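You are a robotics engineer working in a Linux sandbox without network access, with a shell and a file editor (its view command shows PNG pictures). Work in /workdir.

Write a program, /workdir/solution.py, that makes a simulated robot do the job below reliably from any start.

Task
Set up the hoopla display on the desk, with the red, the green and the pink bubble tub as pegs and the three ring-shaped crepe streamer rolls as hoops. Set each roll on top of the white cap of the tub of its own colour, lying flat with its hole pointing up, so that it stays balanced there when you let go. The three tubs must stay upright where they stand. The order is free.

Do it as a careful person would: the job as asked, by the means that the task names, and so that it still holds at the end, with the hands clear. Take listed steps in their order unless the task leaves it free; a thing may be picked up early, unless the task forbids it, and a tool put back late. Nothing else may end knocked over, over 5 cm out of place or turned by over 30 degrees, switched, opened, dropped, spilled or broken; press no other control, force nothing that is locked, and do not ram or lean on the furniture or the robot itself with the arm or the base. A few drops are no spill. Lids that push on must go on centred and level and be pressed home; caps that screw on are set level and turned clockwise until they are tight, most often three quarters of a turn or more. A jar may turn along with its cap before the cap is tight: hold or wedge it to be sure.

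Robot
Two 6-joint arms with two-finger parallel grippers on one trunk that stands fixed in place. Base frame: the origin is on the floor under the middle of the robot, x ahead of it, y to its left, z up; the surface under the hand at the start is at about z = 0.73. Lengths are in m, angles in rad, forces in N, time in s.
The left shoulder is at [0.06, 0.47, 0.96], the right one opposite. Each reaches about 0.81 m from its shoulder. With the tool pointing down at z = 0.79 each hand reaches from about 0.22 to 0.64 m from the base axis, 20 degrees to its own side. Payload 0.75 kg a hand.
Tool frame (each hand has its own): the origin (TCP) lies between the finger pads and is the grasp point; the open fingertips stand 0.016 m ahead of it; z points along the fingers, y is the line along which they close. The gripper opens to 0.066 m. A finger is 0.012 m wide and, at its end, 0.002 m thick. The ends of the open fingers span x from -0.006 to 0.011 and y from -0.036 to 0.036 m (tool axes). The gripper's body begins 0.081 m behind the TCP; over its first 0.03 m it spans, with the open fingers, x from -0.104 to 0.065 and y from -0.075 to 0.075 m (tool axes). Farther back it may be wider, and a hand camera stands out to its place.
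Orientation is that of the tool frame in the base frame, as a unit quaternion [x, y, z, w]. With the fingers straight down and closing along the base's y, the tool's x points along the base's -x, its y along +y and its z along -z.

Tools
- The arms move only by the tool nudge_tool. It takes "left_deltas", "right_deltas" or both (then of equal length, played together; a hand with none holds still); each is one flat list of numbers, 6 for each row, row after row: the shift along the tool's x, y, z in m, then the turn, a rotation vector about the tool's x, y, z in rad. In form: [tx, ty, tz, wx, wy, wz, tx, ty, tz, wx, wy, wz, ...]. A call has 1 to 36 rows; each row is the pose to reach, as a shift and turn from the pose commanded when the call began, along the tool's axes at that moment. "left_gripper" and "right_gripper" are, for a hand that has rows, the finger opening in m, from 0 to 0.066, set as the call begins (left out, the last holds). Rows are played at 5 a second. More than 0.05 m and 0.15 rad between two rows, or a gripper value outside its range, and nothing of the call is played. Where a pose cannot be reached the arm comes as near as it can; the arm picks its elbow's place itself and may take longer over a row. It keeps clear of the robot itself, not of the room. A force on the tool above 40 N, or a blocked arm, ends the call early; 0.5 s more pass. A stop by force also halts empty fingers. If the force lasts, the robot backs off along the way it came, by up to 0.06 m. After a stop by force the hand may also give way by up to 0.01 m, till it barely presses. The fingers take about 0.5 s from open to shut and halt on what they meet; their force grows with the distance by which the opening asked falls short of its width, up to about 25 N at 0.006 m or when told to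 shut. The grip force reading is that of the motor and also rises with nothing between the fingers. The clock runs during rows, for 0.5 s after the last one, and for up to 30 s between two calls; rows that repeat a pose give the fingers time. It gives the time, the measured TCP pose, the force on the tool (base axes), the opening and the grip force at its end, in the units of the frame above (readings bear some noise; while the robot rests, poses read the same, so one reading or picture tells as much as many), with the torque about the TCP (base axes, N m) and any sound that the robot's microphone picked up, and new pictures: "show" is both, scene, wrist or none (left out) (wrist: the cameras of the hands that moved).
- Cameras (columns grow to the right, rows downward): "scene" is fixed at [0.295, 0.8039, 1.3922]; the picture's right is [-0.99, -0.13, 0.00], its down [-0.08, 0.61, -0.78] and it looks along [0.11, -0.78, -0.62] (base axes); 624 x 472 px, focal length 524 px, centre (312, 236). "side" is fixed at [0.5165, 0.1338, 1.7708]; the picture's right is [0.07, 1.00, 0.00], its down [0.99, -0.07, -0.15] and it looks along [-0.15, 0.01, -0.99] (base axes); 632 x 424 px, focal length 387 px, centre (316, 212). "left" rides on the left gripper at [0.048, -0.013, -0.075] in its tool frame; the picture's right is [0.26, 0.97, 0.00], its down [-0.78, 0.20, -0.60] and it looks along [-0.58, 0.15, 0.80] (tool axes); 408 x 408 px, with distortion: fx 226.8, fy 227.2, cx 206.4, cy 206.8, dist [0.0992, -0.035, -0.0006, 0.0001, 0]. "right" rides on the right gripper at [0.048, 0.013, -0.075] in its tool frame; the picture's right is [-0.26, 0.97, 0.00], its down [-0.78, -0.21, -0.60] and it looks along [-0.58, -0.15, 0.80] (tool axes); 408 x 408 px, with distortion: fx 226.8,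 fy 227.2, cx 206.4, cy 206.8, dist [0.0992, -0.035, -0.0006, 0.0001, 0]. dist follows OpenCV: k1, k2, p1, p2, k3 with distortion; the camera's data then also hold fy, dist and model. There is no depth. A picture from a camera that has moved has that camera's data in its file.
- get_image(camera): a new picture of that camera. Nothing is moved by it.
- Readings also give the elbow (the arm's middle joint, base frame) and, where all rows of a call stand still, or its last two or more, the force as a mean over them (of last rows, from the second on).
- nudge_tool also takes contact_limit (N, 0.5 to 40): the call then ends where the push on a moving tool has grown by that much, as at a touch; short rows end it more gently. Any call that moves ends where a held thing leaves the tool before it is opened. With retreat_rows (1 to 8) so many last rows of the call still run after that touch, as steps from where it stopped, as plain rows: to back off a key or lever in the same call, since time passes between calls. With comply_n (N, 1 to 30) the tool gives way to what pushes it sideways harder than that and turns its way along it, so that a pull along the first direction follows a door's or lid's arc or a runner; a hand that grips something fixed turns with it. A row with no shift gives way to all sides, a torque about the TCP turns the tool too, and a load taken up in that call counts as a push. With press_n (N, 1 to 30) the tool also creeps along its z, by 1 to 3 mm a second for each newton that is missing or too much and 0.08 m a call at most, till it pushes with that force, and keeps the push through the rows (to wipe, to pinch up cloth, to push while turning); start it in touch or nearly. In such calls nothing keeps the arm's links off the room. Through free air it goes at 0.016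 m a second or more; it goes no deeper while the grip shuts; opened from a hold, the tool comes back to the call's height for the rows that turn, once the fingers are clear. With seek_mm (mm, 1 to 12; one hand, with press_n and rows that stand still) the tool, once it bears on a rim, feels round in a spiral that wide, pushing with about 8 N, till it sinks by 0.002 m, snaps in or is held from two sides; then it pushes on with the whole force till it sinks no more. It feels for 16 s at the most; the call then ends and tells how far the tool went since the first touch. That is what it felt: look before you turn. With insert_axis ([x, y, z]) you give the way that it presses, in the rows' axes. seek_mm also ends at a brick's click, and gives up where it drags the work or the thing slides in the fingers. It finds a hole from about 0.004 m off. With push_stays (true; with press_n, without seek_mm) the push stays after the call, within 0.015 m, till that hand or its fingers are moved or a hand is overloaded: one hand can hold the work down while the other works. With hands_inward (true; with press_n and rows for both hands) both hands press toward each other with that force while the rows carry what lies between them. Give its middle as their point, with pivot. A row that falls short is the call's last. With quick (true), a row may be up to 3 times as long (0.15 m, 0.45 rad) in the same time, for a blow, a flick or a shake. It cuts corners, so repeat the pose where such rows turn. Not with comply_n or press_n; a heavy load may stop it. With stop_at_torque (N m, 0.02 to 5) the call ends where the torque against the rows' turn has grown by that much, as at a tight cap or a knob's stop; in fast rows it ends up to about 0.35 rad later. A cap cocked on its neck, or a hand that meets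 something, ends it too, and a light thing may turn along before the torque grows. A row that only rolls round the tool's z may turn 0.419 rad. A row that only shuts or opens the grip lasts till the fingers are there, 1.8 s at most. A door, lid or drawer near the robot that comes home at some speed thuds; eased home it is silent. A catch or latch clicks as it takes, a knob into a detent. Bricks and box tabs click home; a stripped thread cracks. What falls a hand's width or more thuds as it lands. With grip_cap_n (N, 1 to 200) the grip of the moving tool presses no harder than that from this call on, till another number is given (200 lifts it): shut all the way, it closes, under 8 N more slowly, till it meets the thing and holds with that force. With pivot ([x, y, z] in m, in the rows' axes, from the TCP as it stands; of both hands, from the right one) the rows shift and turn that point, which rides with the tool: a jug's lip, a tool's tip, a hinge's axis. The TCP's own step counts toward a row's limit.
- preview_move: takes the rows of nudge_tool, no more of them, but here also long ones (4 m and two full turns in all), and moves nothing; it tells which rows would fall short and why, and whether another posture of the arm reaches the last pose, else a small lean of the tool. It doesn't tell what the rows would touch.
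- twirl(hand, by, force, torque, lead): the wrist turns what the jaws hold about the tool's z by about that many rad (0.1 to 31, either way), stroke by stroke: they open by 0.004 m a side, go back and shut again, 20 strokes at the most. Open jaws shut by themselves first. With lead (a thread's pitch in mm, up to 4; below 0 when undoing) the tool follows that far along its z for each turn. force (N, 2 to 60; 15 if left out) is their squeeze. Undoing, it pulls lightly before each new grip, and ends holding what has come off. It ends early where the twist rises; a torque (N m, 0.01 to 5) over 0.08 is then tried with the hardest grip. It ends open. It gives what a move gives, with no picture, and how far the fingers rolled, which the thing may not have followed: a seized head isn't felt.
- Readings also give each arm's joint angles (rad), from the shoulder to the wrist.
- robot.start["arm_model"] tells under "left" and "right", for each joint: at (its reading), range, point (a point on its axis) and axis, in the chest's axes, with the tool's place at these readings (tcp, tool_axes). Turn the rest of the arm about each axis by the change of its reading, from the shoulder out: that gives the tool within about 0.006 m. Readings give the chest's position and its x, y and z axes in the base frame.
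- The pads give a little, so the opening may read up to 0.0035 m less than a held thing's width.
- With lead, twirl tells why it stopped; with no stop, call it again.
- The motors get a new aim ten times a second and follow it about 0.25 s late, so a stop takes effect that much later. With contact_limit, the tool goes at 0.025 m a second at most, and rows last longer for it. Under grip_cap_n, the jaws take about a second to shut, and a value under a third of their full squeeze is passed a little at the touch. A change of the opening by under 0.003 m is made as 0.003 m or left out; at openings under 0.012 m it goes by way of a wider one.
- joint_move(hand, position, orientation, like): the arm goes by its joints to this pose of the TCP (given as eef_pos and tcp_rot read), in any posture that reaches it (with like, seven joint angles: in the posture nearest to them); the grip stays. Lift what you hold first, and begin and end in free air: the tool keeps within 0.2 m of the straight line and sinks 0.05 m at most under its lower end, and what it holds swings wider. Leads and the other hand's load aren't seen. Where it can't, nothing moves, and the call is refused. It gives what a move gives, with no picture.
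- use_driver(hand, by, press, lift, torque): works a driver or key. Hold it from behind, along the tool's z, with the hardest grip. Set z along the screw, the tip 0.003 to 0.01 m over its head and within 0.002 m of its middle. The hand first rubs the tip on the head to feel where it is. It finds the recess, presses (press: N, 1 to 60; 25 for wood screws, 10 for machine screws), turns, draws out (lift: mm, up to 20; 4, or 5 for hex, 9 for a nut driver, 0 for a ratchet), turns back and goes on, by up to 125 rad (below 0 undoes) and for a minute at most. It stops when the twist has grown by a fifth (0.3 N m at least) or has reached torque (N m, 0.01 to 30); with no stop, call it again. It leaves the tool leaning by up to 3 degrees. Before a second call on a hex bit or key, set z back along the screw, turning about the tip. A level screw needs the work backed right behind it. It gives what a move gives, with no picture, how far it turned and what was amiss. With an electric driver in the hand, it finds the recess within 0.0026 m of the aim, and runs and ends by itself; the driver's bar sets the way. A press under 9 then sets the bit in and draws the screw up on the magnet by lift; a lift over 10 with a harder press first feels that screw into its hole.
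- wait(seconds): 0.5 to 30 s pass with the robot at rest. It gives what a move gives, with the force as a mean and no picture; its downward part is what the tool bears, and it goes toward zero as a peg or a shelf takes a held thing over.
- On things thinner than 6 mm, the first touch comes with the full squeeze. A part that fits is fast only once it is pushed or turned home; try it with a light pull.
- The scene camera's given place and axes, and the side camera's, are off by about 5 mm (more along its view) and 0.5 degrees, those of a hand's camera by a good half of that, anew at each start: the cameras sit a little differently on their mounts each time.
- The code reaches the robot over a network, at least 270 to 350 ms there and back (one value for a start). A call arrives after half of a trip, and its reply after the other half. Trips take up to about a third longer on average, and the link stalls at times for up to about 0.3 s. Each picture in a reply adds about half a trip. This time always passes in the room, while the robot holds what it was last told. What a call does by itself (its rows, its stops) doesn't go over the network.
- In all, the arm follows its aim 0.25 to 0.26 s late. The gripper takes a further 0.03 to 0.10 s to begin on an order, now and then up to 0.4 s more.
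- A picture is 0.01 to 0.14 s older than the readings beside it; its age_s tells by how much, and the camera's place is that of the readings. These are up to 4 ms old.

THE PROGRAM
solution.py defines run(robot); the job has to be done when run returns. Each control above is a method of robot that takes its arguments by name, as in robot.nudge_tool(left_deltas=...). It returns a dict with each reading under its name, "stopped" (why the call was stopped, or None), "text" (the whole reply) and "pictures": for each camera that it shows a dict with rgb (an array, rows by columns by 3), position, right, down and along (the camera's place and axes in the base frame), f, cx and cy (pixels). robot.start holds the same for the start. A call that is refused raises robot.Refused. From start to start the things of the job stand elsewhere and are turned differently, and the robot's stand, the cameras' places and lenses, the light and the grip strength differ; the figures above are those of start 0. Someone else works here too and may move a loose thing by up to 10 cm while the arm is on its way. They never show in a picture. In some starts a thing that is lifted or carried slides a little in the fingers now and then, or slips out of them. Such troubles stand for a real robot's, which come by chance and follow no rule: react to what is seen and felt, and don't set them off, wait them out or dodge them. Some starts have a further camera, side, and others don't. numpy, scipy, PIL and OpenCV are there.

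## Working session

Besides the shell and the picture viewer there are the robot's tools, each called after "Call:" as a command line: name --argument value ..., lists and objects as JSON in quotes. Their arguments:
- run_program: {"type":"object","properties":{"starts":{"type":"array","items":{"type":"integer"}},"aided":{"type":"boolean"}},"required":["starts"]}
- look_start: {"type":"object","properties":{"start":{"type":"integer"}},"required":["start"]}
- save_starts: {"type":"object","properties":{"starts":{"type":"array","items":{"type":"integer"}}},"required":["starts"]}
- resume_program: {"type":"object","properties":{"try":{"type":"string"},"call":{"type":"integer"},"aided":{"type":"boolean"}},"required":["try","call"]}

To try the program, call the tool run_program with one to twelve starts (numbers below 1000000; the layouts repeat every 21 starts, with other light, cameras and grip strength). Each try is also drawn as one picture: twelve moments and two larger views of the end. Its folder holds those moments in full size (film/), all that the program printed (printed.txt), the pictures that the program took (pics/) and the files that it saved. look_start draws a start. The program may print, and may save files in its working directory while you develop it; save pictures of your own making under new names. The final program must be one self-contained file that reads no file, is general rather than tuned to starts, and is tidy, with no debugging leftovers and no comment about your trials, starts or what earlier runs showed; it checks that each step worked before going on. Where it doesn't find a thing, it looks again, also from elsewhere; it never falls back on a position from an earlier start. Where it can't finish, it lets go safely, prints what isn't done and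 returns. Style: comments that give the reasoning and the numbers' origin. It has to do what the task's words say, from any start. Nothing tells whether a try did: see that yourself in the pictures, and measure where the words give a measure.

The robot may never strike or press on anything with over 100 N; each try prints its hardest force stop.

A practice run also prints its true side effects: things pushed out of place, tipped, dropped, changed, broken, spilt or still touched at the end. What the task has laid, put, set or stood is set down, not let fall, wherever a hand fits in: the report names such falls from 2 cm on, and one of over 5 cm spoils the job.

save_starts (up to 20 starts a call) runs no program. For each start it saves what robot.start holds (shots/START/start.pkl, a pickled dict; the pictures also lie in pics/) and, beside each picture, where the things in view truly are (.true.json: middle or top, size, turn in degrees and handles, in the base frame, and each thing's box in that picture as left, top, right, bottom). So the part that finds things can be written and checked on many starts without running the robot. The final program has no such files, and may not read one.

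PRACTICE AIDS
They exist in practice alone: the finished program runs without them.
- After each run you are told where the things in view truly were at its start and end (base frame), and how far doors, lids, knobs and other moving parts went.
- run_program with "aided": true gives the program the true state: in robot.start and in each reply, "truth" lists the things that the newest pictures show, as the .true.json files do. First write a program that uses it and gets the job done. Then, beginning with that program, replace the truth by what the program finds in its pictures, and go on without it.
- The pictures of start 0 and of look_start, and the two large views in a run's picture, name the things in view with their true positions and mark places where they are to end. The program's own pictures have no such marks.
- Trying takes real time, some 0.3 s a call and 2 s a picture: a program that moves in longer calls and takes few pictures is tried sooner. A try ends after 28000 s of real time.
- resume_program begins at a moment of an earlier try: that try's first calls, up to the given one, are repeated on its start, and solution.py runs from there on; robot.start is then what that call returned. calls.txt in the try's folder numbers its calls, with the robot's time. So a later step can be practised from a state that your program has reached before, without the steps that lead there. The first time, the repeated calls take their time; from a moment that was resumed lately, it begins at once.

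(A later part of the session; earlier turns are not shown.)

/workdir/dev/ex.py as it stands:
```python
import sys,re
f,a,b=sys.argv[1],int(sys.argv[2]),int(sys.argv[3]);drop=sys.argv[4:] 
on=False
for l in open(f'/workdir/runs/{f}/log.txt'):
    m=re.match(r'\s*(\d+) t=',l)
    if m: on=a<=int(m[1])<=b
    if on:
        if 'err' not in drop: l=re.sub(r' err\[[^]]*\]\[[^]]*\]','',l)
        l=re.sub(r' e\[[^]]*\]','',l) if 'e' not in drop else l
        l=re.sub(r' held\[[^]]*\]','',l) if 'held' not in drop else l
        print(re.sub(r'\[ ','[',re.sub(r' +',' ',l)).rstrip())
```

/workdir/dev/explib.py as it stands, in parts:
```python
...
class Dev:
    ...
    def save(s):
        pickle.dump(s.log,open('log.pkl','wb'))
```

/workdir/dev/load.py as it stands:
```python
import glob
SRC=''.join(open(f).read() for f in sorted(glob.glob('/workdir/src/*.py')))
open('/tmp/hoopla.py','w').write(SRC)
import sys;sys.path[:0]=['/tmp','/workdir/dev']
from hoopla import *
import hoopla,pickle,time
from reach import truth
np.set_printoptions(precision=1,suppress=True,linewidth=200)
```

```bash
cd /workdir && ls runs/009_start6006 runs/009_start6006/pics | head -120; head -80 runs/009_start6006/log.txt; cd dev && python stats.py 009
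```

```text
runs/009_start6006:
calls.txt
film
film.png
log.pkl
log.txt
pics
printed.txt
solution.py

runs/009_start6006/pics:
000_left.json
000_left.png
000_right.json
000_right.png
000_scene.json
000_scene.png
000_side.json
000_side.png
004_scene.json
004_scene.png
005_side.json
005_side.png
006_left.json
006_left.png
006_scene.json
006_scene.png
007_left.json
007_left.png
007_scene.json
007_scene.png
008_left.json
008_left.png
009_left.json
009_left.png
011_left.json
011_left.png
014_left.json
014_left.png
015_left.json
015_left.png
015_scene.json
015_scene.png
016_left.json
016_left.png
016_scene.json
016_scene.png
017_left.json
017_left.png
021_scene.json
021_scene.png
022_side.json
022_side.png
023_left.json
023_left.png
023_scene.json
023_scene.png
024_left.json
024_left.png
024_scene.json
024_scene.png
025_left.json
025_left.png
029_scene.json
029_scene.png
030_side.json
030_side.png
031_left.json
031_left.png
031_scene.json
031_scene.png
032_left.json
032_left.png
032_scene.json
032_scene.png
036_scene.json
036_scene.png
037_side.json
037_side.png
038_left.json
038_left.png
038_scene.json
038_scene.png
039_left.json
039_left.png
039_scene.json
039_scene.png
043_scene.json
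043_scene.png
044_side.json
044_side.png
045_left.json
045_left.png
045_scene.json
045_scene.png
046_left.json
046_left.png
046_scene.json
046_scene.png
047_left.json
047_left.png
051_scene.json
051_scene.png
052_side.json
052_side.png
053_left.json
053_left.png
053_scene.json
053_scene.png
054_left.json
054_left.png
054_scene.json
054_scene.png
057_scene.json
057_scene.png
058_side.json
058_side.png
059_left.json
059_left.png
059_scene.json
  1 t=  3.3 l park     n10 p[ 340.4  470.3 1075.9] trk[ 0.4  0.4 -4.1] F14 op65.9
  2 t=  9.2 r park     n25 p[ 340.3 -471.4 1073.3] trk[ 0.3 -1.3 -6.7] F15 op65.9
PLAN ('red', 'roll') left lean 27 swing 0 to ('red', 'tub') cost 0.5 spots 88
  5 t= 16.4 l steer    n15 p[343.5 287.4 945.7] trk[ 0.4 -0.   3.4] miss[-0.9  3.7  4.7] F8 op65.9 seen rr89 gr91 pt79 err[ 5.   0.1 -0.9][ 1.3  1.  -2.3] rr[398. 245. 752.] t0 e[-2.9  1.   0.4] rt[328. 385. 782.] t0 e[-5.1  4.3  0. ]
  6 t= 20.2 l steer    n12 p[355.9 275.7 852. ] trk[1.  0.7 1.1] miss[0.5 3.3 1.1] F8 op65.9 seen rr90 gr47 gt79 pt82 err[ 5.8  1.5 -1.4][ 0.8  0.9 -2.5] rr[398. 245. 752.] t0 e[-3.2  1.2  0.4] rt[328. 385. 782.] t0 e[-5.2  4.1  0. ]
  7 t= 23.2 l steer    n 7 p[366.  264.1 810.7] trk[ 0.5 -0.5 -0.2] miss[ 0.4 -0.3 -0.3] F12 op65.9 seen rr88 gr19 gt80 pt82 err[ 5.9  1.4 -1.3][ 0.5  1.  -2.6] rr[398. 245. 752.] t0 e[-3.3  1.1  0.4] rt[328. 385. 782.] t0 e[-5.2  4.1  0. ]
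  8 t= 25.8 l steer    n 7 p[373.5 257.5 783.1] trk[ 0.3 -1.2  0.1] miss[ 0.5  0.4 -0.1] F12 op65.9 seen rr83 gt83 pt84 err[ 5.8  2.7 -1. ][-0.2  1.1 -2.6] rr[398. 245. 752.] t0 e[-3.3  1.   0.4] rt[328. 385. 782.] t0 e[-5.1  4.2  0. ]
  9 t= 28.6 l steer    n 8 p[398.5 240.6 761.4] trk[0.7 0.6 0.2] miss[ 0.6 -0.8  0.2] F12 op65.9 seen rr38 gt86 pt59 err[ 5.5  1.6 -0.9][-0.6  1.4 -2.8] rr[400. 246. 752.] t0 e[-4.9  0.   0.5] rt[328. 385. 782.] t0 e[-5.3  4.1  0. ]
 10 t= 31.2 l grip     n 6 p[400.2 239.3 761.8] F6 op57.2 rr[402. 246. 753.] t0 e[-5.6 -2.  -0.2] rt[328. 385. 782.] t0 e[-5.3  4.1  0. ]
 11 t= 36.1 l withdraw n20 p[395.8 240.  940.1] trk[-4.1 -1.9 -6.7] F10 op57.2 seen rr70 gr86 err[ 4.3 -3.3 -1.9][ 0.3  1.3 -2.6] held[-0.1  2.4  0.2] lean27.1 side-0.2 rr[396. 244. 930.] t2 e[-4.6 -2.   2.6] rt[328. 385. 782.] t0 e[-5.3  4.1  0. ]
 12 t= 40.3 l steer    n13 p[280.4 405.5 944.6] trk[0.2 2.2 0.5] miss[-1.8  5.1 -0.2] F12 op56.5 seen rr64 rt28 gr49 err[ 5.2 -0.8 -1.8][ 1.4  1.1 -2.2] held[-0.1  2.6  0.4] lean27.0 side-0.3 rr[280. 406. 934.] t1 e[-3.9  2.8  2.4] rt[328. 385. 782.] t0 e[-4.1  3.1  0.1]
 13 t= 43.4 l steer    n 8 p[309.2 389.8 907.4] trk[ 0.5 -1.7  2.6] miss[-0.8  0.1  1.9] F8 op56.2 seen rr61 rt10 gr40 err[ 5.8  0.4 -1.3][ 1.2  1.2 -2.6] held[ 0.6  3.  -0. ] lean27.4 side0.2 rr[309. 393. 897.] t1 e[-4.5  2.2  1.5] rt[328. 385. 782.] t0 e[-3.9  3.   0.1]
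 14 t= 46.2 l steer    n 7 p[322.4 384.2 879.1] trk[-0.5 -0.7 -0.4] miss[-0.4 -0.9 -0.8] F8 op56.2 seen rr60 rt7 gr20 err[ 6.1  0.6 -1.2][ 1.   1.3 -2.8] held[0.5 2.6 0.2] lean27.6 side0.3 rr[322. 388. 868.] t1 e[-4.2  1.6  1.9] rt[328. 385. 782.] t0 e[-3.8  3.   0.1]
FORGET ('red', 'tub')
Planning anew: the red tub is not seen where it was.
 15 t= 49.2 l withdraw n 9 p[323.5 385.7 945.8] trk[ 0.6  1.8 -1.1] F7 op56.2 rr[323. 388. 935.] t1 e[-4.2  3.3  1.7]
 16 t= 52.3 l park     n11 p[ 338.5  469.2 1081.4] trk[-1.5 -0.7  1.4] F13 op56.2 rr[ 336.  467. 1072.] t16 e[-6.2  5.1  2.2]
 19 t= 56.9 l steer    n11 p[280.7 403.6 942.9] trk[ 0.5  1.6 -2.7] miss[-1.8  2.8 -2.5] F10 op56.2 seen rr62 rt27 gr51 err[ 4.7 -2.6 -1.8][ 1.4  1.1 -2.2] held[0.8 2.9 0.4] lean27.5 side0.1 rr[280. 405. 932.] t0 e[-4.5  0.7  2.5] rt[328. 385. 782.] t0 e[-4.2  1.6  0.5]
 20 t= 59.9 l steer    n 8 p[310.  387.9 909.2] trk[ 1.  -3.4  3.7] miss[ 0.5 -1.8  2.7] F8 op56.2 seen rr61 rt8 gr42 err[ 5.8 -1.  -1.3][ 1.1  1.1 -2.5] held[0.7 2.6 0.4] lean27.3 side0.1 rr[310. 391. 898.] t1 e[-5.1  0.8  1.8] rt[328. 385. 782.] t0 e[-4.2  1.6  0.5]
 21 t= 62.7 l steer    n 7 p[323.2 387.2 880.1] trk[-0.8  2.2 -0.3] miss[-1.7  2.4 -0.3] F8 op56.2 seen rr60 rt7 err[ 6.3 -0.5 -1.5][ 1.1  1.1 -2.6] held[0.8 2.3 0.3] lean27.3 side-0.1 rr[323. 391. 869.] t1 e[-5.5  0.5  1.7] rt[328. 385. 782.] t0 e[-4.1  1.5  0.5]
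FORGET ('red', 'tub')
Planning anew: the red tub is not seen where it was.
 22 t= 65.6 l withdraw n 9 p[322.8 386.3 943.4] trk[-0.1 -1.  -3.3] F12 op56.2 rr[322. 388. 932.] t0 e[-5.   2.6  2.1]
 23 t= 68.6 l park     n11 p[ 338.1  471.8 1083.2] trk[-1.9  1.9  3.2] F13 op55.4 rr[ 334.  470. 1074.] t17 e[-5.3  3.2  2.2]
 26 t= 73.1 l steer    n11 p[281.4 400.6 944.2] trk[ 0.6 -1.3 -1.8] miss[-1.4 -0.3 -1.6] F11 op55.4 seen rr65 rt25 gr55 err[ 5.5 -3.1 -1.8][ 1.4  1.  -2.2] held[1.4 3.1 0.1] lean27.2 side0.3 rr[280. 402. 933.] t0 e[-5.2  1.1  2.4] rt[328. 385. 782.] t0 e[-4.6  1.2  0.5]
 27 t= 76.1 l steer    n 8 p[310.3 390.4 907.6] trk[-0.8 -0.6  1.8] miss[-0.7  0.3  0.9] F8 op55.4 seen rr63 rt7 gr42 err[ 5.8 -1.7 -1.2][ 1.1  1.1 -2.6] held[1.5 2.7 0.3] lean27.4 side0.5 rr[309. 393. 897.] t1 e[-4.8  0.9  0.9] rt[328. 385. 782.] t0 e[-4.5  1.4  0.5]
FORGET ('red', 'tub')
Planning anew: the red tub is not seen where it was.
 28 t= 79.0 l withdraw n 7 p[310.9 389.5 944.3] trk[ 0.8 -0.6 -2.5] F12 op55.4 rr[310. 392. 933.] t0 e[-5.2  1.1  1.7]
 29 t= 82.4 l park     n12 p[ 338.1  472.9 1082.6] trk[-1.9  3.   2.6] F12 op55.4 rr[ 334.  471. 1073.] t17 e[-5.4  2.3  2.3]
 32 t= 87.0 l steer    n11 p[281.9 401.8 944.9] trk[ 0.3 -0.9 -1.1] miss[-0.9  0.1 -1.4] F12 op55.4 seen rr65 rt23 gr57 err[ 5.3 -3.  -1.7][ 1.4  1.  -2.3] held[1.5 2.8 0.6] lean27.0 side0.3 rr[281. 403. 933.] t0 e[-5.4  1.1  2.6] rt[328. 385. 782.] t0 e[-4.7  1.   0.5]
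 33 t= 90.1 l steer    n 8 p[311.1 390.2 908.7] trk[ 0.4 -0.6  2.3] miss[-0.2  1.3  2.2] F8 op55.4 seen rr61 rt6 gr40 err[ 6.2 -1.6 -1.5][ 1.1  1.1 -2.6] held[1.3 3.1 0.1] lean27.1 side0.3 rr[310. 393. 897.] t1 e[-5.   1.4  2.2] rt[328. 385. 782.] t0 e[-4.6  1.   0.5]
FORGET ('red', 'tub')
Planning anew: the red tub is not seen where it was.
 34 t= 92.9 l withdraw n 7 p[311.  388.7 943.9] trk[ 0.3 -1.5 -2.8] F11 op55.4 rr[309. 391. 933.] t1 e[-4.4  2.   1.7]
 35 t= 96.0 l park     n11 p[ 337.3  472.1 1082.6] trk[-2.7  2.2  2.6] F13 op55.4 rr[ 334.  470. 1073.] t16 e[-6.4  3.2  2.6]
 38 t=100.6 l steer    n11 p[281.6 401.1 945. ] trk[ 0.1 -0.3 -1.6] miss[-0.3  0.7 -1.6] F11 op54.7 seen rr64 rt23 gr53 err[ 5.6 -2.9 -1.5][ 1.5  1.1 -2.3] held[0.9 2.6 0.9] lean26.1 side-0.0 rr[281. 402. 933.] t1 e[-5.2  0.7  2.4] rt[328. 385. 782.] t0 e[-4.8  0.9  0.5]
 39 t=103.7 l steer    n 8 p[310.9 390.8 907.7] trk[ 0.7 -0.1  1.2] miss[0.1 0.8 0.1] F5 op54.7 seen rr62 rt9 gr40 err[ 6.1 -2.1 -1. ][ 1.2  1.2 -2.7] held[1.2 2.5 1.2] lean25.9 side0.1 rr[310. 393. 896.] t1 e[-4.9  0.6  1.1] rt[328. 385. 782.] t0 e[-4.5  1.   0.5]
 40 t=106.5 l steer    n 7 p[323.1 384.8 881.4] trk[-0.5 -0.6 -0.1] miss[-1.2 -0.1 -0.1] F7 op54.7 seen rr61 rt6 gr19 err[ 6.6 -1.9 -1. ][ 1.1  1.3 -3. ] held[1.2 2.9 1. ] lean25.8 side0.1 rr[322. 388. 870.] t1 e[-5.2  0.5  0.9] rt[328. 385. 782.] t0 e[-4.3  1.   0.5]
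FORGET ('red', 'tub')
Planning anew: the red tub is not seen where it was.
 41 t=109.5 l withdraw n 9 p[323.3 384.3 945.3] trk[ 0.4 -0.4 -1.9] F12 op54.7 rr[322. 386. 933.] t1 e[-5.   2.1  1.8]
 42 t=112.6 l park     n11 p[ 338.9  470.9 1082.2] trk[-1.1  1.   2.2] F12 op54.7 rr[ 336.  469. 1071.] t15 e[-6.8  2.4  2.9]
 45 t=117.0 l steer    n11 p[282.  402.  946.2] trk[ 0.5  0.8 -1.1] miss[-0.5  1.2 -0.6] F12 op54.7 seen rr64 rt21 gr53 err[ 5.5 -3.4 -1.6][ 1.5  1.  -2.2] held[1.3 2.6 1.3] lean25.9 side-0.1 rr[281. 403. 934.] t0 e[-5.2  0.5  2.4] rt[328. 385. 782.] t0 e[-4.9  0.6  0.5]
 46 t=120.1 l steer    n 8 p[309.8 389.8 908.4] trk[-0.3 -1.5  1.5] miss[-0.8 -0.4  1.1] F6 op54.7 seen rr62 rt7 gr41 err[ 6.1 -2.4 -1.3][ 1.2  1.2 -2.7] held[1.2 2.6 1.1] lean25.8 side0.1 rr[309. 392. 897.] t1 e[-5.3  0.4  1.1] rt[328. 385. 782.] t0 e[-4.6  0.8  0.5]
FORGET ('red', 'tub')
Planning anew: the red tub is not seen where it was.
 47 t=122.9 l withdraw n 7 p[309.6 389.  945.4] trk[ 0.  -0.7 -1.3] F12 op54.7 rr[308. 391. 933.] t0 e[-4.6  0.8  2.2]
 48 t=126.0 l park     n11 p[ 338.6  472.  1082.5] trk[-1.4  2.1  2.5] F13 op54.7 rr[ 336.  470. 1071.] t15 e[-6.6  1.8  3.4]
 51 t=130.6 l steer    n11 p[281.5 401.3 944.5] trk[ 0.2 -0.1 -2.7] miss[-0.6  0.1 -2.3] F11 op54.7 seen rr65 rt25 gr55 err[ 5.4 -3.5 -1.6][ 1.5  1.  -2.3] held[1.2 2.5 1.4] lean25.8 side-0.1 rr[280. 403. 932.] t0 e[-4.6 -0.5  2.7] rt[328. 385. 782.] t0 e[-4.9  0.5  0.5]
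 52 t=133.6 l steer    n 8 p[310.2 390.4 908.9] trk[ 0.  -0.9  2. ] miss[-0.3  0.3  2. ] F7 op54.7 seen rr62 rt11 gr40 err[ 5.7 -2.6 -1.4][ 1.2  1.2 -2.7] held[1.  2.6 1.1] lean25.8 side0.0 rr[309. 393. 897.] t1 e[-4.6 -0.3  2. ] rt[328. 385. 782.] t0 e[-4.6  0.6  0.5]
 53 t=136.4 l steer    n 7 p[324.4 385.2 882.5] trk[0.9 0.1 1.6] miss[0.9 0.7 1.2] F8 op54.7 seen rr61 rt7 gr16 err[ 5.8 -2.1 -1.1][ 1.   1.3 -2.9] held[1.1 2.7 1.2] lean25.9 side0.0 rr[324. 389. 871.] t1 e[-5.1 -0.8  1.2] rt[328. 385. 782.] t0 e[-4.5  0.7  0.5]
FORGET ('red', 'tub')
Planning anew: the red tub is not seen where it was.
 54 t=139.4 l withdraw n 9 p[324.2 383.8 943.1] trk[ 0.2 -1.5 -3.6] F11 op54.7 rr[323. 386. 931.] t0 e[-4.4  0.7  1.8]
 55 t=142.5 l park     n11 p[ 338.   472.8 1082.8] trk[-2.   2.9  2.8] F14 op54.7 rr[ 335.  470. 1065.] t11 e[-5.7  2.9  9.5]
 58 t=146.7 l steer    n10 p[279.9 399.1 952. ] trk[ 0.  -0.7 -1.6] miss[-1.8 -0.3 -4.5] F12 op54.7 seen rr74 rt15 gr55 err[ 7.  -3.7  1.1][ 1.8  0.6 -2.1] held[3.1 2.5 8. ] lean21.7 side-0.2 rr[279. 399. 933.] t2 e[-5.3  0.2 -0.4] rt[328. 385. 782.] t0 e[-4.5 -0.1  0.6]
 59 t=149.7 l steer    n 8 p[309.3 391.4 916.6] trk[-1.7 -0.2  0.1] miss[-1.3  0.8  1.4] F6 op54.7 seen rr71 rt13 gr39 err[ 6.6 -2.4  0.1][ 1.6  0.7 -2.4] held[2.9 2.4 8.1] lean21.2 side-0.2 rr[309. 393. 898.] t0 e[-5.   0.7  0.4] rt[328. 385. 782.] t0 e[-4.5  0.2  0.5]
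 60 t=152.5 l steer    n 7 p[323.7 384.2 889.6] trk[ 0.7 -0.8  0.4] miss[ 0.2  0.2 -3.4] F7 op54.7 seen rr73 gr26 err[ 6.6 -1.4  0.1][ 1.5  0.8 -2.5] held[ 4.7  2.2 11.5] lean20.5 side-0.1 rr[323. 387. 867.] t1 e[-4.8  0.6  0.6] rt[328. 385. 782.] t0 e[-4.5  0.2  0.5]
FORGET ('red', 'tub')
Planning anew: the red tub is not seen where it was.
 61 t=155.4 l withdraw n 9 p[324.8 382.4 945.9] trk[ 1.4 -1.4 -1.7] F11 op54.7 rr[324. 384. 923.] t0 e[-4.9  1.8  1. ]
 62 t=158.6 l park     n11 p[ 338.6  472.4 1082.4] trk[-1.4  2.5  2.4] F13 op54.7 rr[ 334.  469. 1057.] t9 e[-5.5  3.2  4.8]
 65 t=163.1 l steer    n11 p[283.3 404.1 960.2] trk[ 0.2 -0.1 -1.4] miss[-0.7  0.9 -4.1] F11 op54.7 seen rr80 err[ 6.6 -4.5  0.8][ 1.7  0.7 -2.4] held[ 6.1  2.3 16. ] lean18.8 side-0.4 rr[282. 405. 933.] t1 e[-5.4  0.1 -0.2] rt[328. 385. 782.] t0 e[-4.7  0.2  0.5]
 66 t=166.0 l steer    n 7 p[311.3 391.3 926.1] trk[-0.1 -0.8  1.8] miss[0.2 0.6 2.6] F7 op54.7 seen rr78 gr38 err[ 6.2 -3.2 -0.1][ 1.8  0.8 -2.3] held[ 6.2  2.4 16.3] lean18.5 side-0.5 rr[310. 393. 899.] t0 e[-4.9 -0.   0.5] rt[328. 385. 782.] t0 e[-4.7  0.3  0.4]
FORGET ('red', 'tub')
Planning anew: the red tub is not seen where it was.
 67 t=169.7 l park     n11 p[ 339.3  470.2 1080.1] trk[-0.7  0.3  0.1] F13 op54.7 rr[ 335.  467. 1054.] t9 e[-6.1  1.3  0.9]
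 70 t=174.1 l steer    n10 p[283.5 403.3 960.4] trk[ 1.1  0.2 -1.6] miss[ 0.5  0.8 -2.1] F11 op54.7 seen rr81 err[ 5.  -4.6 -0.8][ 1.8  1.3 -2.4] held[ 6.4  2.5 16.2] lean18.6 side-0.5 rr[282. 404. 933.] t0 e[-4.8 -0.3  1.9] rt[328. 385. 782.] t0 e[-4.8  0.3  0.5]
 71 t=177.1 l steer    n 8 p[311.2 391.7 925.1] trk[ 0.4 -0.5  2.6] miss[ 0.6 -0.5  2.8] F7 op54.7 seen rr79 rt3 gr38 err[ 4.6 -4.  -0.7][ 2.3  2.4 -3.6] held[ 6.5  2.3 16. ] lean18.1 side-0.7 rr[310. 393. 898.] t0 e[-5.1 -1.1  1.8] rt[328. 385. 782.] t0 e[-4.7  0.7  0.4]
FORGET ('red', 'tub')
Planning anew: the red tub is not seen where it was.
 72 t=180.7 l park     n11 p[ 339.7  470.1 1078.4] trk[-0.3  0.2 -1.6] F13 op54.7 rr[ 335.  467. 1047.] t8 e[-5.1 -0.3  7.4]
 75 t=185.0 l steer    n10 p[282.2 401.1 965.1] trk[ 0.3 -0.1 -1. ] miss[ 0.1  0.7 -3.3] F12 op54.7 seen rr84 err[ 5.3 -3.9  0.7][ 2.   2.2 -3.4] held[ 7.4  2.3 20.6] lean17.1 side-0.6 rr[281. 401. 933.] t0 e[-5.1  0.3  0.7] rt[328. 385. 782.] t0 e[-4.8  0.3  0.5]
 76 t=187.8 l steer    n 7 p[310.9 391.1 930.7] trk[0.6 0.  2.3] miss[0.  0.2 2.9] F7 op54.7 seen rr81 rt5 gr42 err[ 5.4 -3.6  0. ][ 2.4  2.5 -3.6] held[ 7.6  2.6 20.5] lean16.8 side-0.7 rr[310. 393. 899.] t1 e[-5.6 -1.   0.9] rt[328. 385. 782.] t0 e[-4.7  0.5  0.4]
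FORGET ('red', 'tub')
Planning anew: the red tub is not seen where it was.
 77 t=191.3 l park     n11 p[ 339.7  469.9 1078.6] trk[-0.3  0.  -1.4] F13 op54.7 rr[ 335.  467. 1048.] t8 e[-6.1  0.   1.1]
 80 t=196.6 l steer    n15 p[400.5 244.  961.7] trk[ 0.  -0.7 -0.1] miss[ 0.4 -0.1  0.4] F6 op54.7 seen rr83 gr85 gt34 err[ 3.7 -3.7 -1.2][ 1.4  1.2 -2.5] held[ 7.6  1.9 20.3] lean17.1 side-0.5 rr[400. 248. 931.] t0 e[-4.5 -2.2  1.9] rt[328. 385. 782.] t0 e[-5.   0.6  0.5]
 81 t=201.0 l steer    n15 p[402.  244.6 831.7] trk[1.1 0.9 0.5] miss[ 1.2  2.8 -6.2] F7 op54.7 seen rr91 gr20 gt83 pt83 err[ 4.2 -2.  -0.2][ 0.9  1.1 -2.9] held[ 9.2  2.2 25.8] lean16.2 side-0.5 rr[401. 250. 796.] t1 e[-3.3 -2.4  0.2] rt[328. 385. 782.] t0 e[-4.9  0.6  0.5]
009_start1001 63 [ 7.4  1.6 -8.1 -0.1  1.4 -0.7  0.8  3.1 29.3  2. ]
35 off(2) est.err(3) miss(3) lean probes
[ 0.5 -0.3 -1.3  0.4  1.2 -1.6  0.1  2.  34.5  1.6]
[2.2 1.4 2.1 0.7 1.4 0.9 0.8 1.2 6.  0.8]
[ 7.4  4.   8.1  1.9  4.4  3.1  2.3  4.7 46.7  4. ]
0 24 1 [ 1.8 -0.9 -4.  -0.4 -1.8 -0.2  0.7  1.3 23.8  2. ]
24 30 8 [ 0.6 -0.  -1.9  0.6  1.7 -1.6  0.2  2.1 28.   1.5]
30 36 16 [ 0.7 -0.4 -1.4  0.5  1.1 -1.7 -0.1  2.  33.3  1.8]
36 42 4 [ 0.9  0.1 -1.5  0.5  2.  -1.5  0.4  1.7 38.8  1.2]
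42 50 6 [-0.5 -0.4  0.1 -0.1  0.9 -1.4 -0.2  2.  45.3  1.5]
```

```bash
cd /workdir && python -c "
from PIL import Image
import glob
P='runs/009_start6006/pics/'
fs=['015_left','016_left','017_left','024_left','016_scene']
ims=[Image.open(P+f+'.png').convert('RGB') for f in fs[:3]]
W=Image.new('RGB',(612*3,612))
for i,m in enumerate(ims): W.paste(m.resize((612,612),Image.LANCZOS),(612*i,0))
W.save('m.png')"; python dev/ex.py 009_start6006 80 92 e held; python dev/ex.py 009_start1001 48 66 e held err
```

```text
 80 t=196.6 l steer n15 p[400.5 244. 961.7] trk[0. -0.7 -0.1] miss[0.4 -0.1 0.4] F6 op54.7 seen rr83 gr85 gt34 held[7.6 1.9 20.3] lean17.1 side-0.5 rr[400. 248. 931.] t0 e[-4.5 -2.2 1.9] rt[328. 385. 782.] t0 e[-5. 0.6 0.5]
 81 t=201.0 l steer n15 p[402. 244.6 831.7] trk[1.1 0.9 0.5] miss[1.2 2.8 -6.2] F7 op54.7 seen rr91 gr20 gt83 pt83 held[9.2 2.2 25.8] lean16.2 side-0.5 rr[401. 250. 796.] t1 e[-3.3 -2.4 0.2] rt[328. 385. 782.] t0 e[-4.9 0.6 0.5]
 82 t=203.9 l steer n 7 p[395.8 245.1 802.2] trk[1.4 -0.2 0.3] miss[1.5 0.3 0.7] F7 op54.7 seen rr76 gr10 gt86 pt80 held[9. 2.4 25.5] lean16.1 side-0.5 rr[396. 251. 767.] t0 e[-4.3 -2.3 0.2] rt[328. 385. 782.] t0 e[-4.9 0.6 0.5]
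 83 t=206.4 l touch_do n 7 p[399.1 242.7 789.9] trk[1.4 0. 1.5] miss[-0.5 0.2 2.5] F13 op54.7 rr[399. 248. 754.] t0 e[-4.1 -1.6 0.9] rt[328. 385. 782.] t0 e[-4.9 0.6 0.5]
 84 t=207.7 l touch_do n 2 p[398.3 242.7 787.7] F13 op54.7 rr[398. 248. 752.] t0 e[-4.1 -1.6 0.7] rt[328. 385. 782.] t0 e[-4.9 0.6 0.5]
 85 t=209.0 l touch_do n 2 p[399. 242.6 787.4] F16 op55.1 rr[398. 248. 752.] t0 e[-3.5 -1.6 0.5] rt[328. 385. 782.] t0 e[-4.9 0.6 0.5]
 86 t=210.1 l touch_do n 1 p[399.2 242.5 787.4] F14 op55.1 seen rr70 gt86 pt79 held[9.2 2.1 25.6] lean16.3 side-0.6 rr[399. 248. 752.] t0 e[-4.2 -2.1 1. ] rt[328. 385. 782.] t0 e[-4.9 0.7 0.5]
 87 t=213.6 l grip n 6 p[399.4 242.4 787.5] F1 op65.9 rr[399. 248. 752.] t0 e[-4.3 -2. 0.5] rt[328. 385. 782.] t0 e[-4.9 0.7 0.5]
 88 t=217.0 l withdraw n13 p[349.4 275. 839.8] trk[-4.5 -0.9 -7.7] F15 op65.9 seen rr91 gt80 pt82 rr[399. 248. 752.] t0 e[-3.8 -1.4 0.5] rt[328. 385. 782.] t0 e[-5.6 0.3 0.5]
PLAN ('green', 'roll') left lean 39 swing 0 to ('green', 'tub') cost 1.4 spots 88
 89 t=223.9 l withdraw n17 p[315.1 298.2 945.6] trk[-0.9 0.2 0.2] F10 op65.9 gr[401. 93. 752.] t0 e[-2.4 -2. 0.2] gt[701. 217. 782.] t0 e[-1.3 1.9 0.3]
 90 t=227.2 l steer n11 p[359.4 144.9 942.8] trk[-0.4 2.4 1.5] miss[1.5 6.8 0.7] F12 op65.9 seen gr43 pt87 gr[401. 93. 752.] t0 e[-2.7 -2. 0.2] gt[701. 217. 782.] t0 e[-1.4 1.8 0.3]
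 91 t=231.0 l steer n11 p[366.2 131.8 852.7] trk[0.8 2.7 0.6] miss[-0.5 2. 0.4] F7 op65.9 seen gr86 gt34 pr31 pt69 gr[401. 93. 752.] t0 e[-3. -1.8 0.2] gt[701. 217. 782.] t0 e[-1.4 1.1 0.4]
 92 t=233.8 l steer n 7 p[374.1 117.6 812.5] trk[0.4 -1.3 0.2] miss[1.3 3.1 0.7] F12 op65.9 seen gr83 pr27 pt59 gr[401. 93. 752.] t0 e[-3.1 -1.8 0.1] gt[701. 217. 782.] t0 e[-1.4 0.9 0.4]
 48 t=140.2 l grip n 6 p[493.4 151.8 758.5] F14 op57.1 rr[493. 158. 752.] t0 e[-2. -0.2 0. ] rt[379. 253. 782.] t0 e[-0.4 -1.3 0.6]
 49 t=144.8 l withdraw n19 p[493.1 154. 939.9] trk[-1.8 1.3 -4.8] F9 op57.1 seen rr67 rt12 err[-0.4 5.5 -0.1][-2. 1.4 0.8] held[-1.5 -0.3 0.2] lean27.7 side0.2 rr[492. 159. 932.] t1 e[-1.3 -0.1 1.5] rt[379. 253. 782.] t0 e[-0.5 -1.3 0.6]
 50 t=151.7 l steer n29 p[333. 273. 945.] trk[2.1 -0.4 1.5] miss[-0.8 -6.6 4.9] F16 op57.1 seen rr63 rt36 err[0.9 2.4 -4.5][0.5 2.7 0.9] held[-1.7 -1.1 0.3] lean27.7 side0.1 rr[332. 279. 937.] t3 e[0.4 -4.3 5. ] rt[379. 253. 782.] t0 e[-0.2 -0.9 0.6]
 51 t=154.6 l steer n 8 p[359.6 264.1 899.8] trk[-3.7 -0.3 -0.3] miss[-4.8 1. -1. ] F10 op57.1 seen rr57 rt23 err[2.2 3.7 -4.7][1. 3. 1.2] held[-1.8 -0.8 0.5] lean27.5 side0.1 rr[359. 271. 892.] t2 e[0.2 -3.1 4.1] rt[379. 253. 782.] t0 e[-0.3 -0.8 0.6]
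 52 t=157.3 l steer n 7 p[376.6 249.5 878.3] trk[3.5 -0.8 3.5] miss[2.9 -0.1 3.3] F13 op57.1 seen rr59 rt11 err[2.7 4.8 -4.6][1. 2.8 0.7] held[-1.6 -1.4 0.2] lean27.4 side-0.1 rr[376. 257. 871.] t3 e[0. -3. 3.5] rt[379. 253. 782.] t0 e[-0.3 -0.9 0.6]
 53 t=159.9 l touch_do n 8 p[377.5 247.1 864.7] trk[1.1 -1.6 2.8] miss[-0.9 -1.5 3.7] F10 op57.1 rr[378. 255. 857.] t0 e[-1.1 -3.4 3.9] rt[379. 253. 783.] t0 e[-0.3 -0.9 -0.4]
 54 t=161.2 l touch_do n 2 p[377.8 247.2 864.5] F13 op56.5 rr[378. 255. 857.] t0 e[-0.8 -3.3 3.7] rt[379. 253. 782.] t0 e[-0.3 -0.9 0.6]
 55 t=162.4 l touch_do n 2 p[378.1 246.8 864. ] F15 op56.5 rr[378. 255. 857.] t0 e[-0.4 -3.7 3.1] rt[379. 253. 782.] t0 e[-0.3 -0.9 0.6]
 56 t=163.4 l touch_do n 1 p[378.1 246.7 863.9] F14 op56.3 seen rr55 rt14 err[9.6 6.4 -5.6][1.4 2.9 0.4] held[-2.3 -1.2 0.7] lean28.6 side-0.4 rr[378. 255. 857.] t0 e[-4.1 1. 0.1] rt[379. 253. 782.] t0 e[-0. -1.5 0.6]
 57 t=165.6 l withdraw n 6 p[373.9 249.5 876.1] trk[-5. -0.1 -12.8] F13 op56.3 seen rr59 rt21 err[10.5 5.8 -6.3][1.6 3.1 0.3] held[-2.3 -1.5 0.7] lean28.2 side-0.6 rr[374. 257. 869.] t1 e[-5.7 2. 0.9] rt[379. 253. 782.] t0 e[0.1 -1.7 0.6]
 58 t=167.7 l steer n 5 p[380.8 245. 881.4] trk[1.4 -0.1 3.7] miss[0.4 0.3 5.5] F8 op56.3 seen rr55 rt27 err[10.3 6. -7.7][1.4 3.5 0.4] held[-2.4 -1.3 0.2] lean28.0 side-0.7 rr[381. 253. 874.] t2 e[-6. 2.1 2.6] rt[379. 253. 782.] t0 e[0.3 -1.8 0.6]
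 59 t=170.3 l touch_do n 8 p[385.1 242.5 865.1] trk[1.4 0.8 2.2] miss[-0.7 0.8 3.1] F9 op56.3 rr[385. 251. 858.] t2 e[-5.8 1.5 2.2] rt[379. 253. 782.] t0 e[0.3 -1.8 0.6]
 60 t=171.5 l touch_do n 2 p[385.5 242.2 864.1] F7 op56.3 rr[386. 250. 857.] t0 e[-6.4 2.2 2.2] rt[379. 253. 782.] t0 e[0.3 -1.8 0.6]
 61 t=172.8 l touch_do n 2 p[385.4 242. 863.9] F13 op56.3 rr[386. 250. 857.] t0 e[-6.5 2. 2. ] rt[379. 253. 782.] t0 e[0.3 -1.8 0.6]
 62 t=173.8 l touch_do n 1 p[385.4 242. 863.9] F12 op56.3 seen rr55 rt22 err[10.5 6.9 -8.3][1.1 3.9 0.5] held[-2.5 -1.4 0.7] lean29.3 side-0.6 rr[386. 250. 857.] t0 e[-6.3 2.8 2. ] rt[379. 253. 782.] t0 e[0.4 -1.8 0.6]
 63 t=176.7 l grip n 6 p[385.5 242.1 864.1] F4 op66.1 rr[386. 250. 857.] t0 e[-6.6 3.1 0.1] rt[379. 253. 782.] t0 e[0.4 -1.8 0.6]
 64 t=180.1 l withdraw n13 p[340.9 276.8 916. ] trk[-1.5 1.6 -8.3] F16 op66.1 seen rr85 rt49 gr41 err[8.7 5.6 -4.3][1. 1.3 0.2] rr[386. 250. 857.] t0 e[-3.1 1. 0.3] rt[379. 253. 782.] t0 e[-2.8 -0.2 0.5]
 65 t=183.4 l withdraw n10 p[307.8 300.1 945.4] trk[-0.5 -0.3 -0.3] F15 op66.1 rr[386. 250. 857.] t0 e[-3.1 1. 0.3] rt[379. 253. 782.] t0 e[-2.8 -0.2 0.5]
 66 t=187.3 l park n15 p[337.6 472.9 1080.2] trk[-2.6 3.2 0.2] F14 op66.1 rr[386. 250. 857.] t0 e[-3.1 1. 0.3] rt[379. 253. 782.] t0 e[-2.8 -0.2 0.5]
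All three rolls stand on their tubs.
```

View /workdir/m.png

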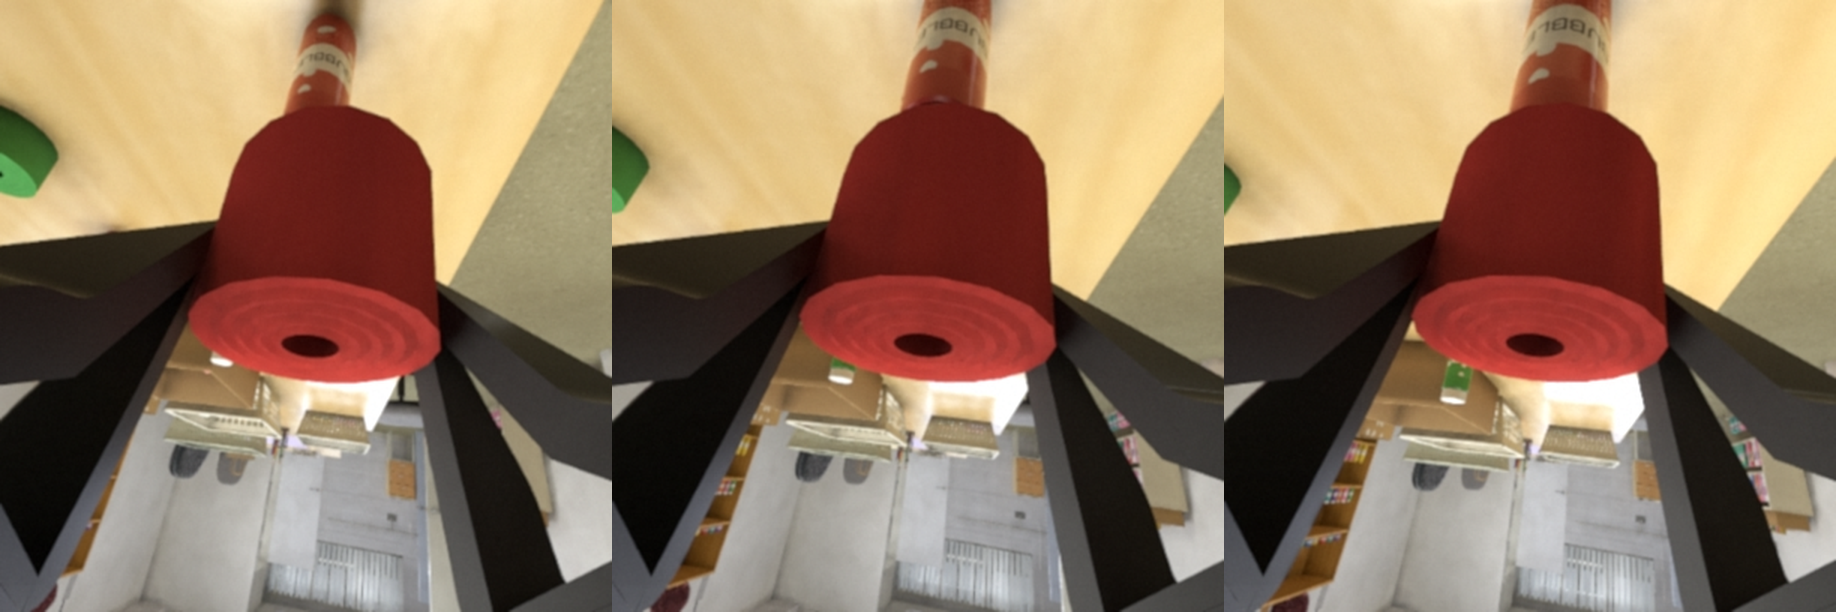

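```bash
cd /workdir && cat dev/load.py dev/dbg.py | head -80; cat dev/mock.py
```

```text
import glob
SRC=''.join(open(f).read() for f in sorted(glob.glob('/workdir/src/*.py')))
open('/tmp/hoopla.py','w').write(SRC)
import sys;sys.path[:0]=['/tmp','/workdir/dev']
from hoopla import *
import hoopla,pickle,time
from reach import truth
np.set_printoptions(precision=1,suppress=True,linewidth=200)
from mock import *
_c=hoopla.choose_pick
def cp(w,c):
    k,a,x=_c(w,c);print('PLAN',k,a.hand,np.degrees(a.lean).round(),np.degrees(a.swing).round(),round(x,1),w.thing(k).foot*1000);return k,a,x
hoopla.choose_pick=cp
_s=Job.set_down
def sd(j,h,k,t):
    a=j.approaches[h];w=j.world
    print('  SET',h,t if isinstance(t,tuple) else t*1000,np.degrees(a.lean).round(),np.degrees(a.swing).round(),'direct',Approach.holding(w,k,SWINGS).cost(w.cap(k[0]),CAP_WAY,k).round(1) if j.is_known(k[0]) else '', 'spots',len(j.spots))
    if not isinstance(t,tuple) and j.is_known(k[0]):
        for hh in HANDS: print('     ',hh,'place by lean',Approach(w,hh,LEANS[:,None],SWINGS).cost(w.cap(k[0]),CAP_WAY,k).min(1).round(1),'pick there',Approach(w,hh,LEANS,0.0).cost(t,DESK_WAY,k).round(1))
    _s(j,h,k,t)
    print('  gaps',{k if isinstance(k,str) else k[0][0]+k[1][0]:round(v*1000) for k,v in j.robot.mingap.items()})
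Job.set_down=sd
hoopla.TRIES=int(sys.argv[3]) if len(sys.argv)>3 else 12
ev={'-':lambda:[],'roll':lambda:[shove('roll',.1)],'tub':lambda:[shove('tub',.12)],'slip':lambda:[slip],'slide':lambda:[slide]*3}[sys.argv[1]]
n=int(sys.argv[2]);m=Mock(n,ev(),side=n%2==0)
print({k[0][0]+k[1][0]:(T.foot[:2]*1000).round() for k,T in m.T.items()});run(m)
"""Crude stand-in for the simulator: slack joints, hand error, ray-cast pictures. For logic tests only."""
from load import *
from scipy.spatial.transform import Rotation
COL={'red':(.8,.13,.1),'green':(.2,.55,.2),'pink':(.93,.5,.58)}
class Refused(Exception):pass
class Mock:
    Refused=Refused
    def __init__(s,n,events=(),seed=0,side=True):
        s.rng=np.random.default_rng(seed+n);d,o=truth(n%21);s.d=d;s.events=list(events);s.calls=0;s.npics=0;s.notes=[]
        s.T={(c,k):Thing((c,k),np.r_[xy,DESK_Z]) for (k,c),xy in o.items()}
        s.K={h:Arm(d,h) for h in HANDS};s.qc={h:s.K[h].command.copy() for h in HANDS};s.q={h:s.qc[h].copy() for h in HANDS}
        s.cmd={h:s.K[h].pose(s.q[h]) for h in HANDS};s.op={h:.066 for h in HANDS};s.held={}
        s.err={h:(s.rng.normal(0,.005,3),s.rng.normal(0,.04,3),s.rng.normal(0,.003,(3,3)),s.rng.normal(0,.012,(3,3))) for h in HANDS}
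        s.cerr={c:(s.rng.normal(0,.005,3),turn(s.rng.normal(0,.006,3))) for c in('scene','side')}
        s.mount={};s.flop={h:0 for h in HANDS}
        for h in HANDS:
            v=View(d['pictures'][h]);a=s.K[h];s.mount[h]=(v.position-a.position)@a.axes,a.axes.T@v.axes
        s.rays={};s.mingap={};s.t=0
        s.start=s.reply(['scene']+['side']*side+list(HANDS));s.start['arm_model']=d['arm_model']
    def true(s,h,q=None):
        q=s.q[h] if q is None else q
        p,R=s.K[h].pose(q+[s.flop[h],0,0,0,0,0]);a,b,A,B=s.err[h];return p+R@(a+A@np.sin(q[:3])),R@turn(b+B@np.sin(q[:3]))
    def render(s,c):
        s.npics+=1;pic={k:v for k,v in s.d['pictures'][c].items()};v=View(pic);H,W=v.rgb.shape[:2]
        if c in HANDS:
            p,R=s.K[c].pose(s.q[c]);m,M=s.mount[c];G=R@M;pic.update(position=p+R@m,right=G[:,0],down=G[:,1],along=G[:,2])
            p,R=s.true(c);v.position,v.axes=p+R@m,R@M
        else: v.position=v.position+s.cerr[c][0];v.axes=s.cerr[c][1]@v.axes
        if c not in s.rays:
            uv=np.stack(np.meshgrid(np.arange(W),np.arange(H)),-1).reshape(-1,1,2).astype(np.float32)
            Km=np.array([[v.focal[0],0,v.centre[0]],[0,v.focal[1],v.centre[1]],[0,0,1]])
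            s.rays[c]=np.c_[cv2.undistortPoints(uv,Km,v.dist)[:,0],np.ones(H*W)]
        D=s.rays[c]@v.axes.T;t=(DESK_Z-v.position[2])/D[:,2];P=v.position+t[:,None]*D
        desk=(t>0)&(P[:,0]>.23)&(P[:,0]<1)&(np.abs(P[:,1])<.5);img=np.where(desk[:,None],[.92,.78,.52],[.5,.5,.42]);depth=np.where(desk,t,9.)
        for T in s.T.values():
            parts=[(ROLL_R,0,ROLL_H,COL[T.colour])] if T.kind=='roll' else [(TUB_R,0,.03,COL[T.colour]),(TUB_R,.03,.058,np.array(COL[T.colour])*.9),(TUB_R,.058,COLLAR_H-.002,COL[T.colour]),(CAP_R,0,COLLAR_H,COL[T.colour]),(CAP_R,COLLAR_H,TUB_H,(.95,.95,.95))]
            o=T.local(v.position);w=D@T.axes/T.scale;a=(w[:,:2]**2).sum(1)+1e-12;b=w[:,:2]@o[:2]/a
            for r,lo,hi,col in parts:
                root=b*b-(o[:2]@o[:2]-r*r)/a;i=np.nonzero(root>0)[0];hf=np.sqrt(root[i]);f=(np.array([[lo],[hi]])-o[2])/w[i,2]
                en=np.maximum(-b[i]-hf,f.min(0));hit=(en<np.minimum(-b[i]+hf,f.max(0)))&(en>0)&(en<depth[i]);i=i[hit];depth[i]=en[hit];img[i]=col
        img=np.ascontiguousarray(img.reshape(H,W,3),np.float32);depth=depth.reshape(H,W)
        def blob(pts):
            u=v.project(pts);ok=np.isfinite(u[:,0])
            if ok.sum()>2:
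                m=np.zeros((H,W),np.uint8);cv2.fillConvexPoly(m,cv2.convexHull(u[ok].round().astype(np.int32)),1)
                img[(m>0)&(depth>((pts[ok]-v.position)@v.axes[:,2]).mean())]=.15
        for h in HANDS:
            p,R=s.true(h)
            for sg in(-1,1): F=FINGERS[FINGERS[:,1]*sg>0]-[0,sg*(.066-s.op[h])/2,0];blob(p+np.r_[F,F*[1,0,1]+[0,sg*s.op[h]/2,0]]@R.T)
            if c not in HANDS:
                blob(p+HAND_BODY@R.T);e,w,_,_=s.K[h].links(s.q[h]);B=box([-.03]*3,[.03]*3)
                blob(np.r_[e+B,w+B]);blob(np.r_[e+B,s.K[h].shoulder+B])
        img=cv2.GaussianBlur(img,(0,0),.7)+s.rng.normal(0,.005,img.shape)
        pic['rgb']=(img.clip(0,1)*255).astype(np.uint8);return pic
    def reply(s,cams,stopped=None):
        r={'stopped':stopped,'text':'','time':s.t,'chest position':s.d['chest position'],'pictures':{c:s.render(c) for c in cams}}
        for h in HANDS:
            p,R=s.K[h].pose(s.q[h]);r[h+'_eef_pos']=list(p.round(4));r[h+'_tcp_rot']=list(Rotation.from_matrix(R).as_quat().round(3));r[h+'_opening']=s.op[h]
        return r
    def get_image(s,camera): return {'pictures':{camera:s.render(camera)}}
    def support(s,foot):
        for T in s.T.values():
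            if T.kind=='tub' and norm((T.foot-foot)[:2])<ROLL_R+CAP_R and foot[2]>DESK_Z+.08: return DESK_Z+TUB_H,T
        return DESK_Z,None
    def drop(s,h):
        key,_,_=s.held.pop(h);T=s.T[key];z,tub=s.support(T.foot)
        off=norm((tub.foot-T.foot)[:2]) if tub else 0
        s.notes.append(f'{key[0]} let go {1000*(T.rims()[:,2].min()-z):.1f} mm over {"tub" if tub else "desk"}, off {off*1000:.1f}, tilt {np.degrees(np.arccos(T.axes[2,2])):.1f}')
        s.T[key]=Thing(key,np.r_[T.foot[:2],z]) if off<CAP_R else Thing(key,np.r_[(tub.foot+unit(T.foot-tub.foot-UP*(T.foot-tub.foot)[2])*.08)[:2],DESK_Z])
    def nudge_tool(s,show=None,grip_cap_n=None,**a):
        s.calls+=1;h='left' if 'left_deltas' in a else 'right';rows=np.array(a[h+'_deltas']).reshape(-1,6);K=s.K[h];stopped=None
        st=np.diff(np.r_[[np.zeros(6)],rows],axis=0)
        if len(rows)>36 or np.linalg.norm(st[:,:3],axis=1).max()>.05 or max(norm(rotvec(turn(a_[3:]).T@turn(b_[3:]))) for a_,b_ in zip(np.r_[[np.zeros(6)],rows],rows))>.15: raise Refused('rows')
        g=a.get(h+'_gripper')
        if g is not None:
            if g>.06:
                s.op[h]=g
                if h in s.held:s.drop(h)
            else:
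                p,R=s.true(h);s.op[h]=0
                for key,T in s.T.items():
                    m=(T.middle-p)@R
                    if T.kind=='roll' and norm(m)<.022:
                        s.notes.append(f'{key[0]} gripped at {m*1000}');s.held[h]=key,(T.foot-p)@R-[0,m[1],0],turn(s.rng.normal(0,.01,3))@(lambda u:np.column_stack([np.cross([0,1,0],u),[0,1,0],u]))(unit(UP@R*[1,0,1]));s.op[h]=.056
        if np.abs(rows[:,:3]).max()>.02 and s.rng.random()<.3: s.flop[h]=s.rng.uniform(-.008,.008)
        p0,R0=s.cmd[h];noise=s.rng.normal(0,.002,6);s.t+=.8
        for row in rows:
            s.t+=.2;K.position,K.axes=s.cmd[h]=p0+R0@row[:3],R0@turn(row[3:]);s.qc[h]=K.nearest(K.nearest(s.qc[h]))
            w=K.slack(s.qc[h])/.8;lo=s.qc[h]-w/2+noise;lo[1]=s.qc[h][1]-.005+noise[1];q=np.clip(s.q[h],lo,lo+w)
            if h in s.held:
                key,f,A=s.held[h]
                for _ in range(3):
                    p,R=s.true(h,q);T=Thing(key,p+R@f,R@A);pen=s.support(T.foot)[0]-T.foot[2]
                    if pen>0:q[1]-=pen/norm((p-K.shoulder)[:2])
                p,R=s.true(h,q);s.T[key]=Thing(key,p+R@f,R@A,SQUASH)
            s.q[h]=q;p,R=s.true(h);pts=p+np.r_[FINGERS,HAND_BODY]@R.T
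            if h in s.held: pts=np.r_[pts,s.T[s.held[h][0]].rims()]
            for key,T in s.T.items():
                if h in s.held and key[0]==s.held[h][0][0] and (key[1]=='roll' or norm((T.foot-p)[:2])<.06):continue
                g=T.distance(pts).min()
                if T.kind=='roll' and norm((T.foot-p)[:2])<.045: continue
                s.mingap[key]=min(s.mingap.get(key,9),g)
            s.mingap['plate']=min(s.mingap.get('plate',9),np.maximum(pts[:,0]-PLATE_X,pts[:,2]-PLATE_Z).min())
            o=HANDS[1-HANDS.index(h)];po,Ro=s.true(o);s.mingap['arm']=min(s.mingap.get('arm',9),np.linalg.norm(pts[::7,None]-(po+HAND_BODY[::7]@Ro.T),axis=2).min())
            for e in list(s.events):
                r=e(s,h)
                if r: s.events.remove(e);stopped=r if isinstance(r,str) else None
            if stopped: s.qc[h]=s.q[h].copy();s.cmd[h]=K.pose(s.q[h]);break
        return s.reply({None:[],'wrist':[h],'scene':['scene'],'both':['scene',h]}[show],stopped)
    def result(s):
        return [round(1000*norm(s.T[c,'roll'].foot-s.T[c,'tub'].foot-UP*TUB_H),1) for c in COLOURS]
def shove(kind,near,nth=0):
    def e(s,h):
        p=s.true(h)[0]
        for key,T in s.T.items():
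            if T.kind==kind and (h in s.held)==(kind=='tub') and T.foot[2]<.74 and norm(T.foot+UP*T.height-p)<near and (kind=='roll' or key[0]==s.held[h][0][0]):
                for _ in range(200):
                    a=s.rng.uniform(0,7);f=T.foot+s.rng.uniform(.03,.1)*np.array([np.cos(a),np.sin(a),0])
                    if .29<f[0]<.7 and abs(f[1])<.43 and all(norm((f-U.foot)[:2])>.075 for U in s.T.values() if U is not T): s.T[key]=Thing(key,f);s.notes.append(f'shoved {key}');return True
    return e
def slip(s,h):
    if h in s.held and s.true(h)[0][2]>.8+.14*s.rng.random() and s.rng.random()<.1:
        s.drop(h);s.op[h]=0;return 'the held thing left the tool'
def slide(s,h):
    if h in s.held and s.rng.random()<.02:
        k,f,A=s.held[h];s.held[h]=k,f+s.rng.normal(0,.005,3)*[1,0,1],turn([0,s.rng.normal(0,.15),0])@A;s.notes.append('slid');return True
if __name__=='__main__':
    ev={'-':lambda:[],'roll':lambda:[shove('roll',.1)],'tub':lambda:[shove('tub',.12)],'slip':lambda:[slip],'slide':lambda:[slide]*3}[sys.argv[1]]
    for n in map(int,sys.argv[2:]):
        m=Mock(n,ev(),side=n%2==0);t0=time.time();run(m)
        print(n,m.result(),'calls',m.calls,'pics',m.npics,'t',round(m.t),'gap',min((round(v*1000),str(k)) for k,v in m.mingap.items()),round(time.time()-t0));print('    '+'; '.join(n for n in m.notes if 'gripped' not in n),flush=True)
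```

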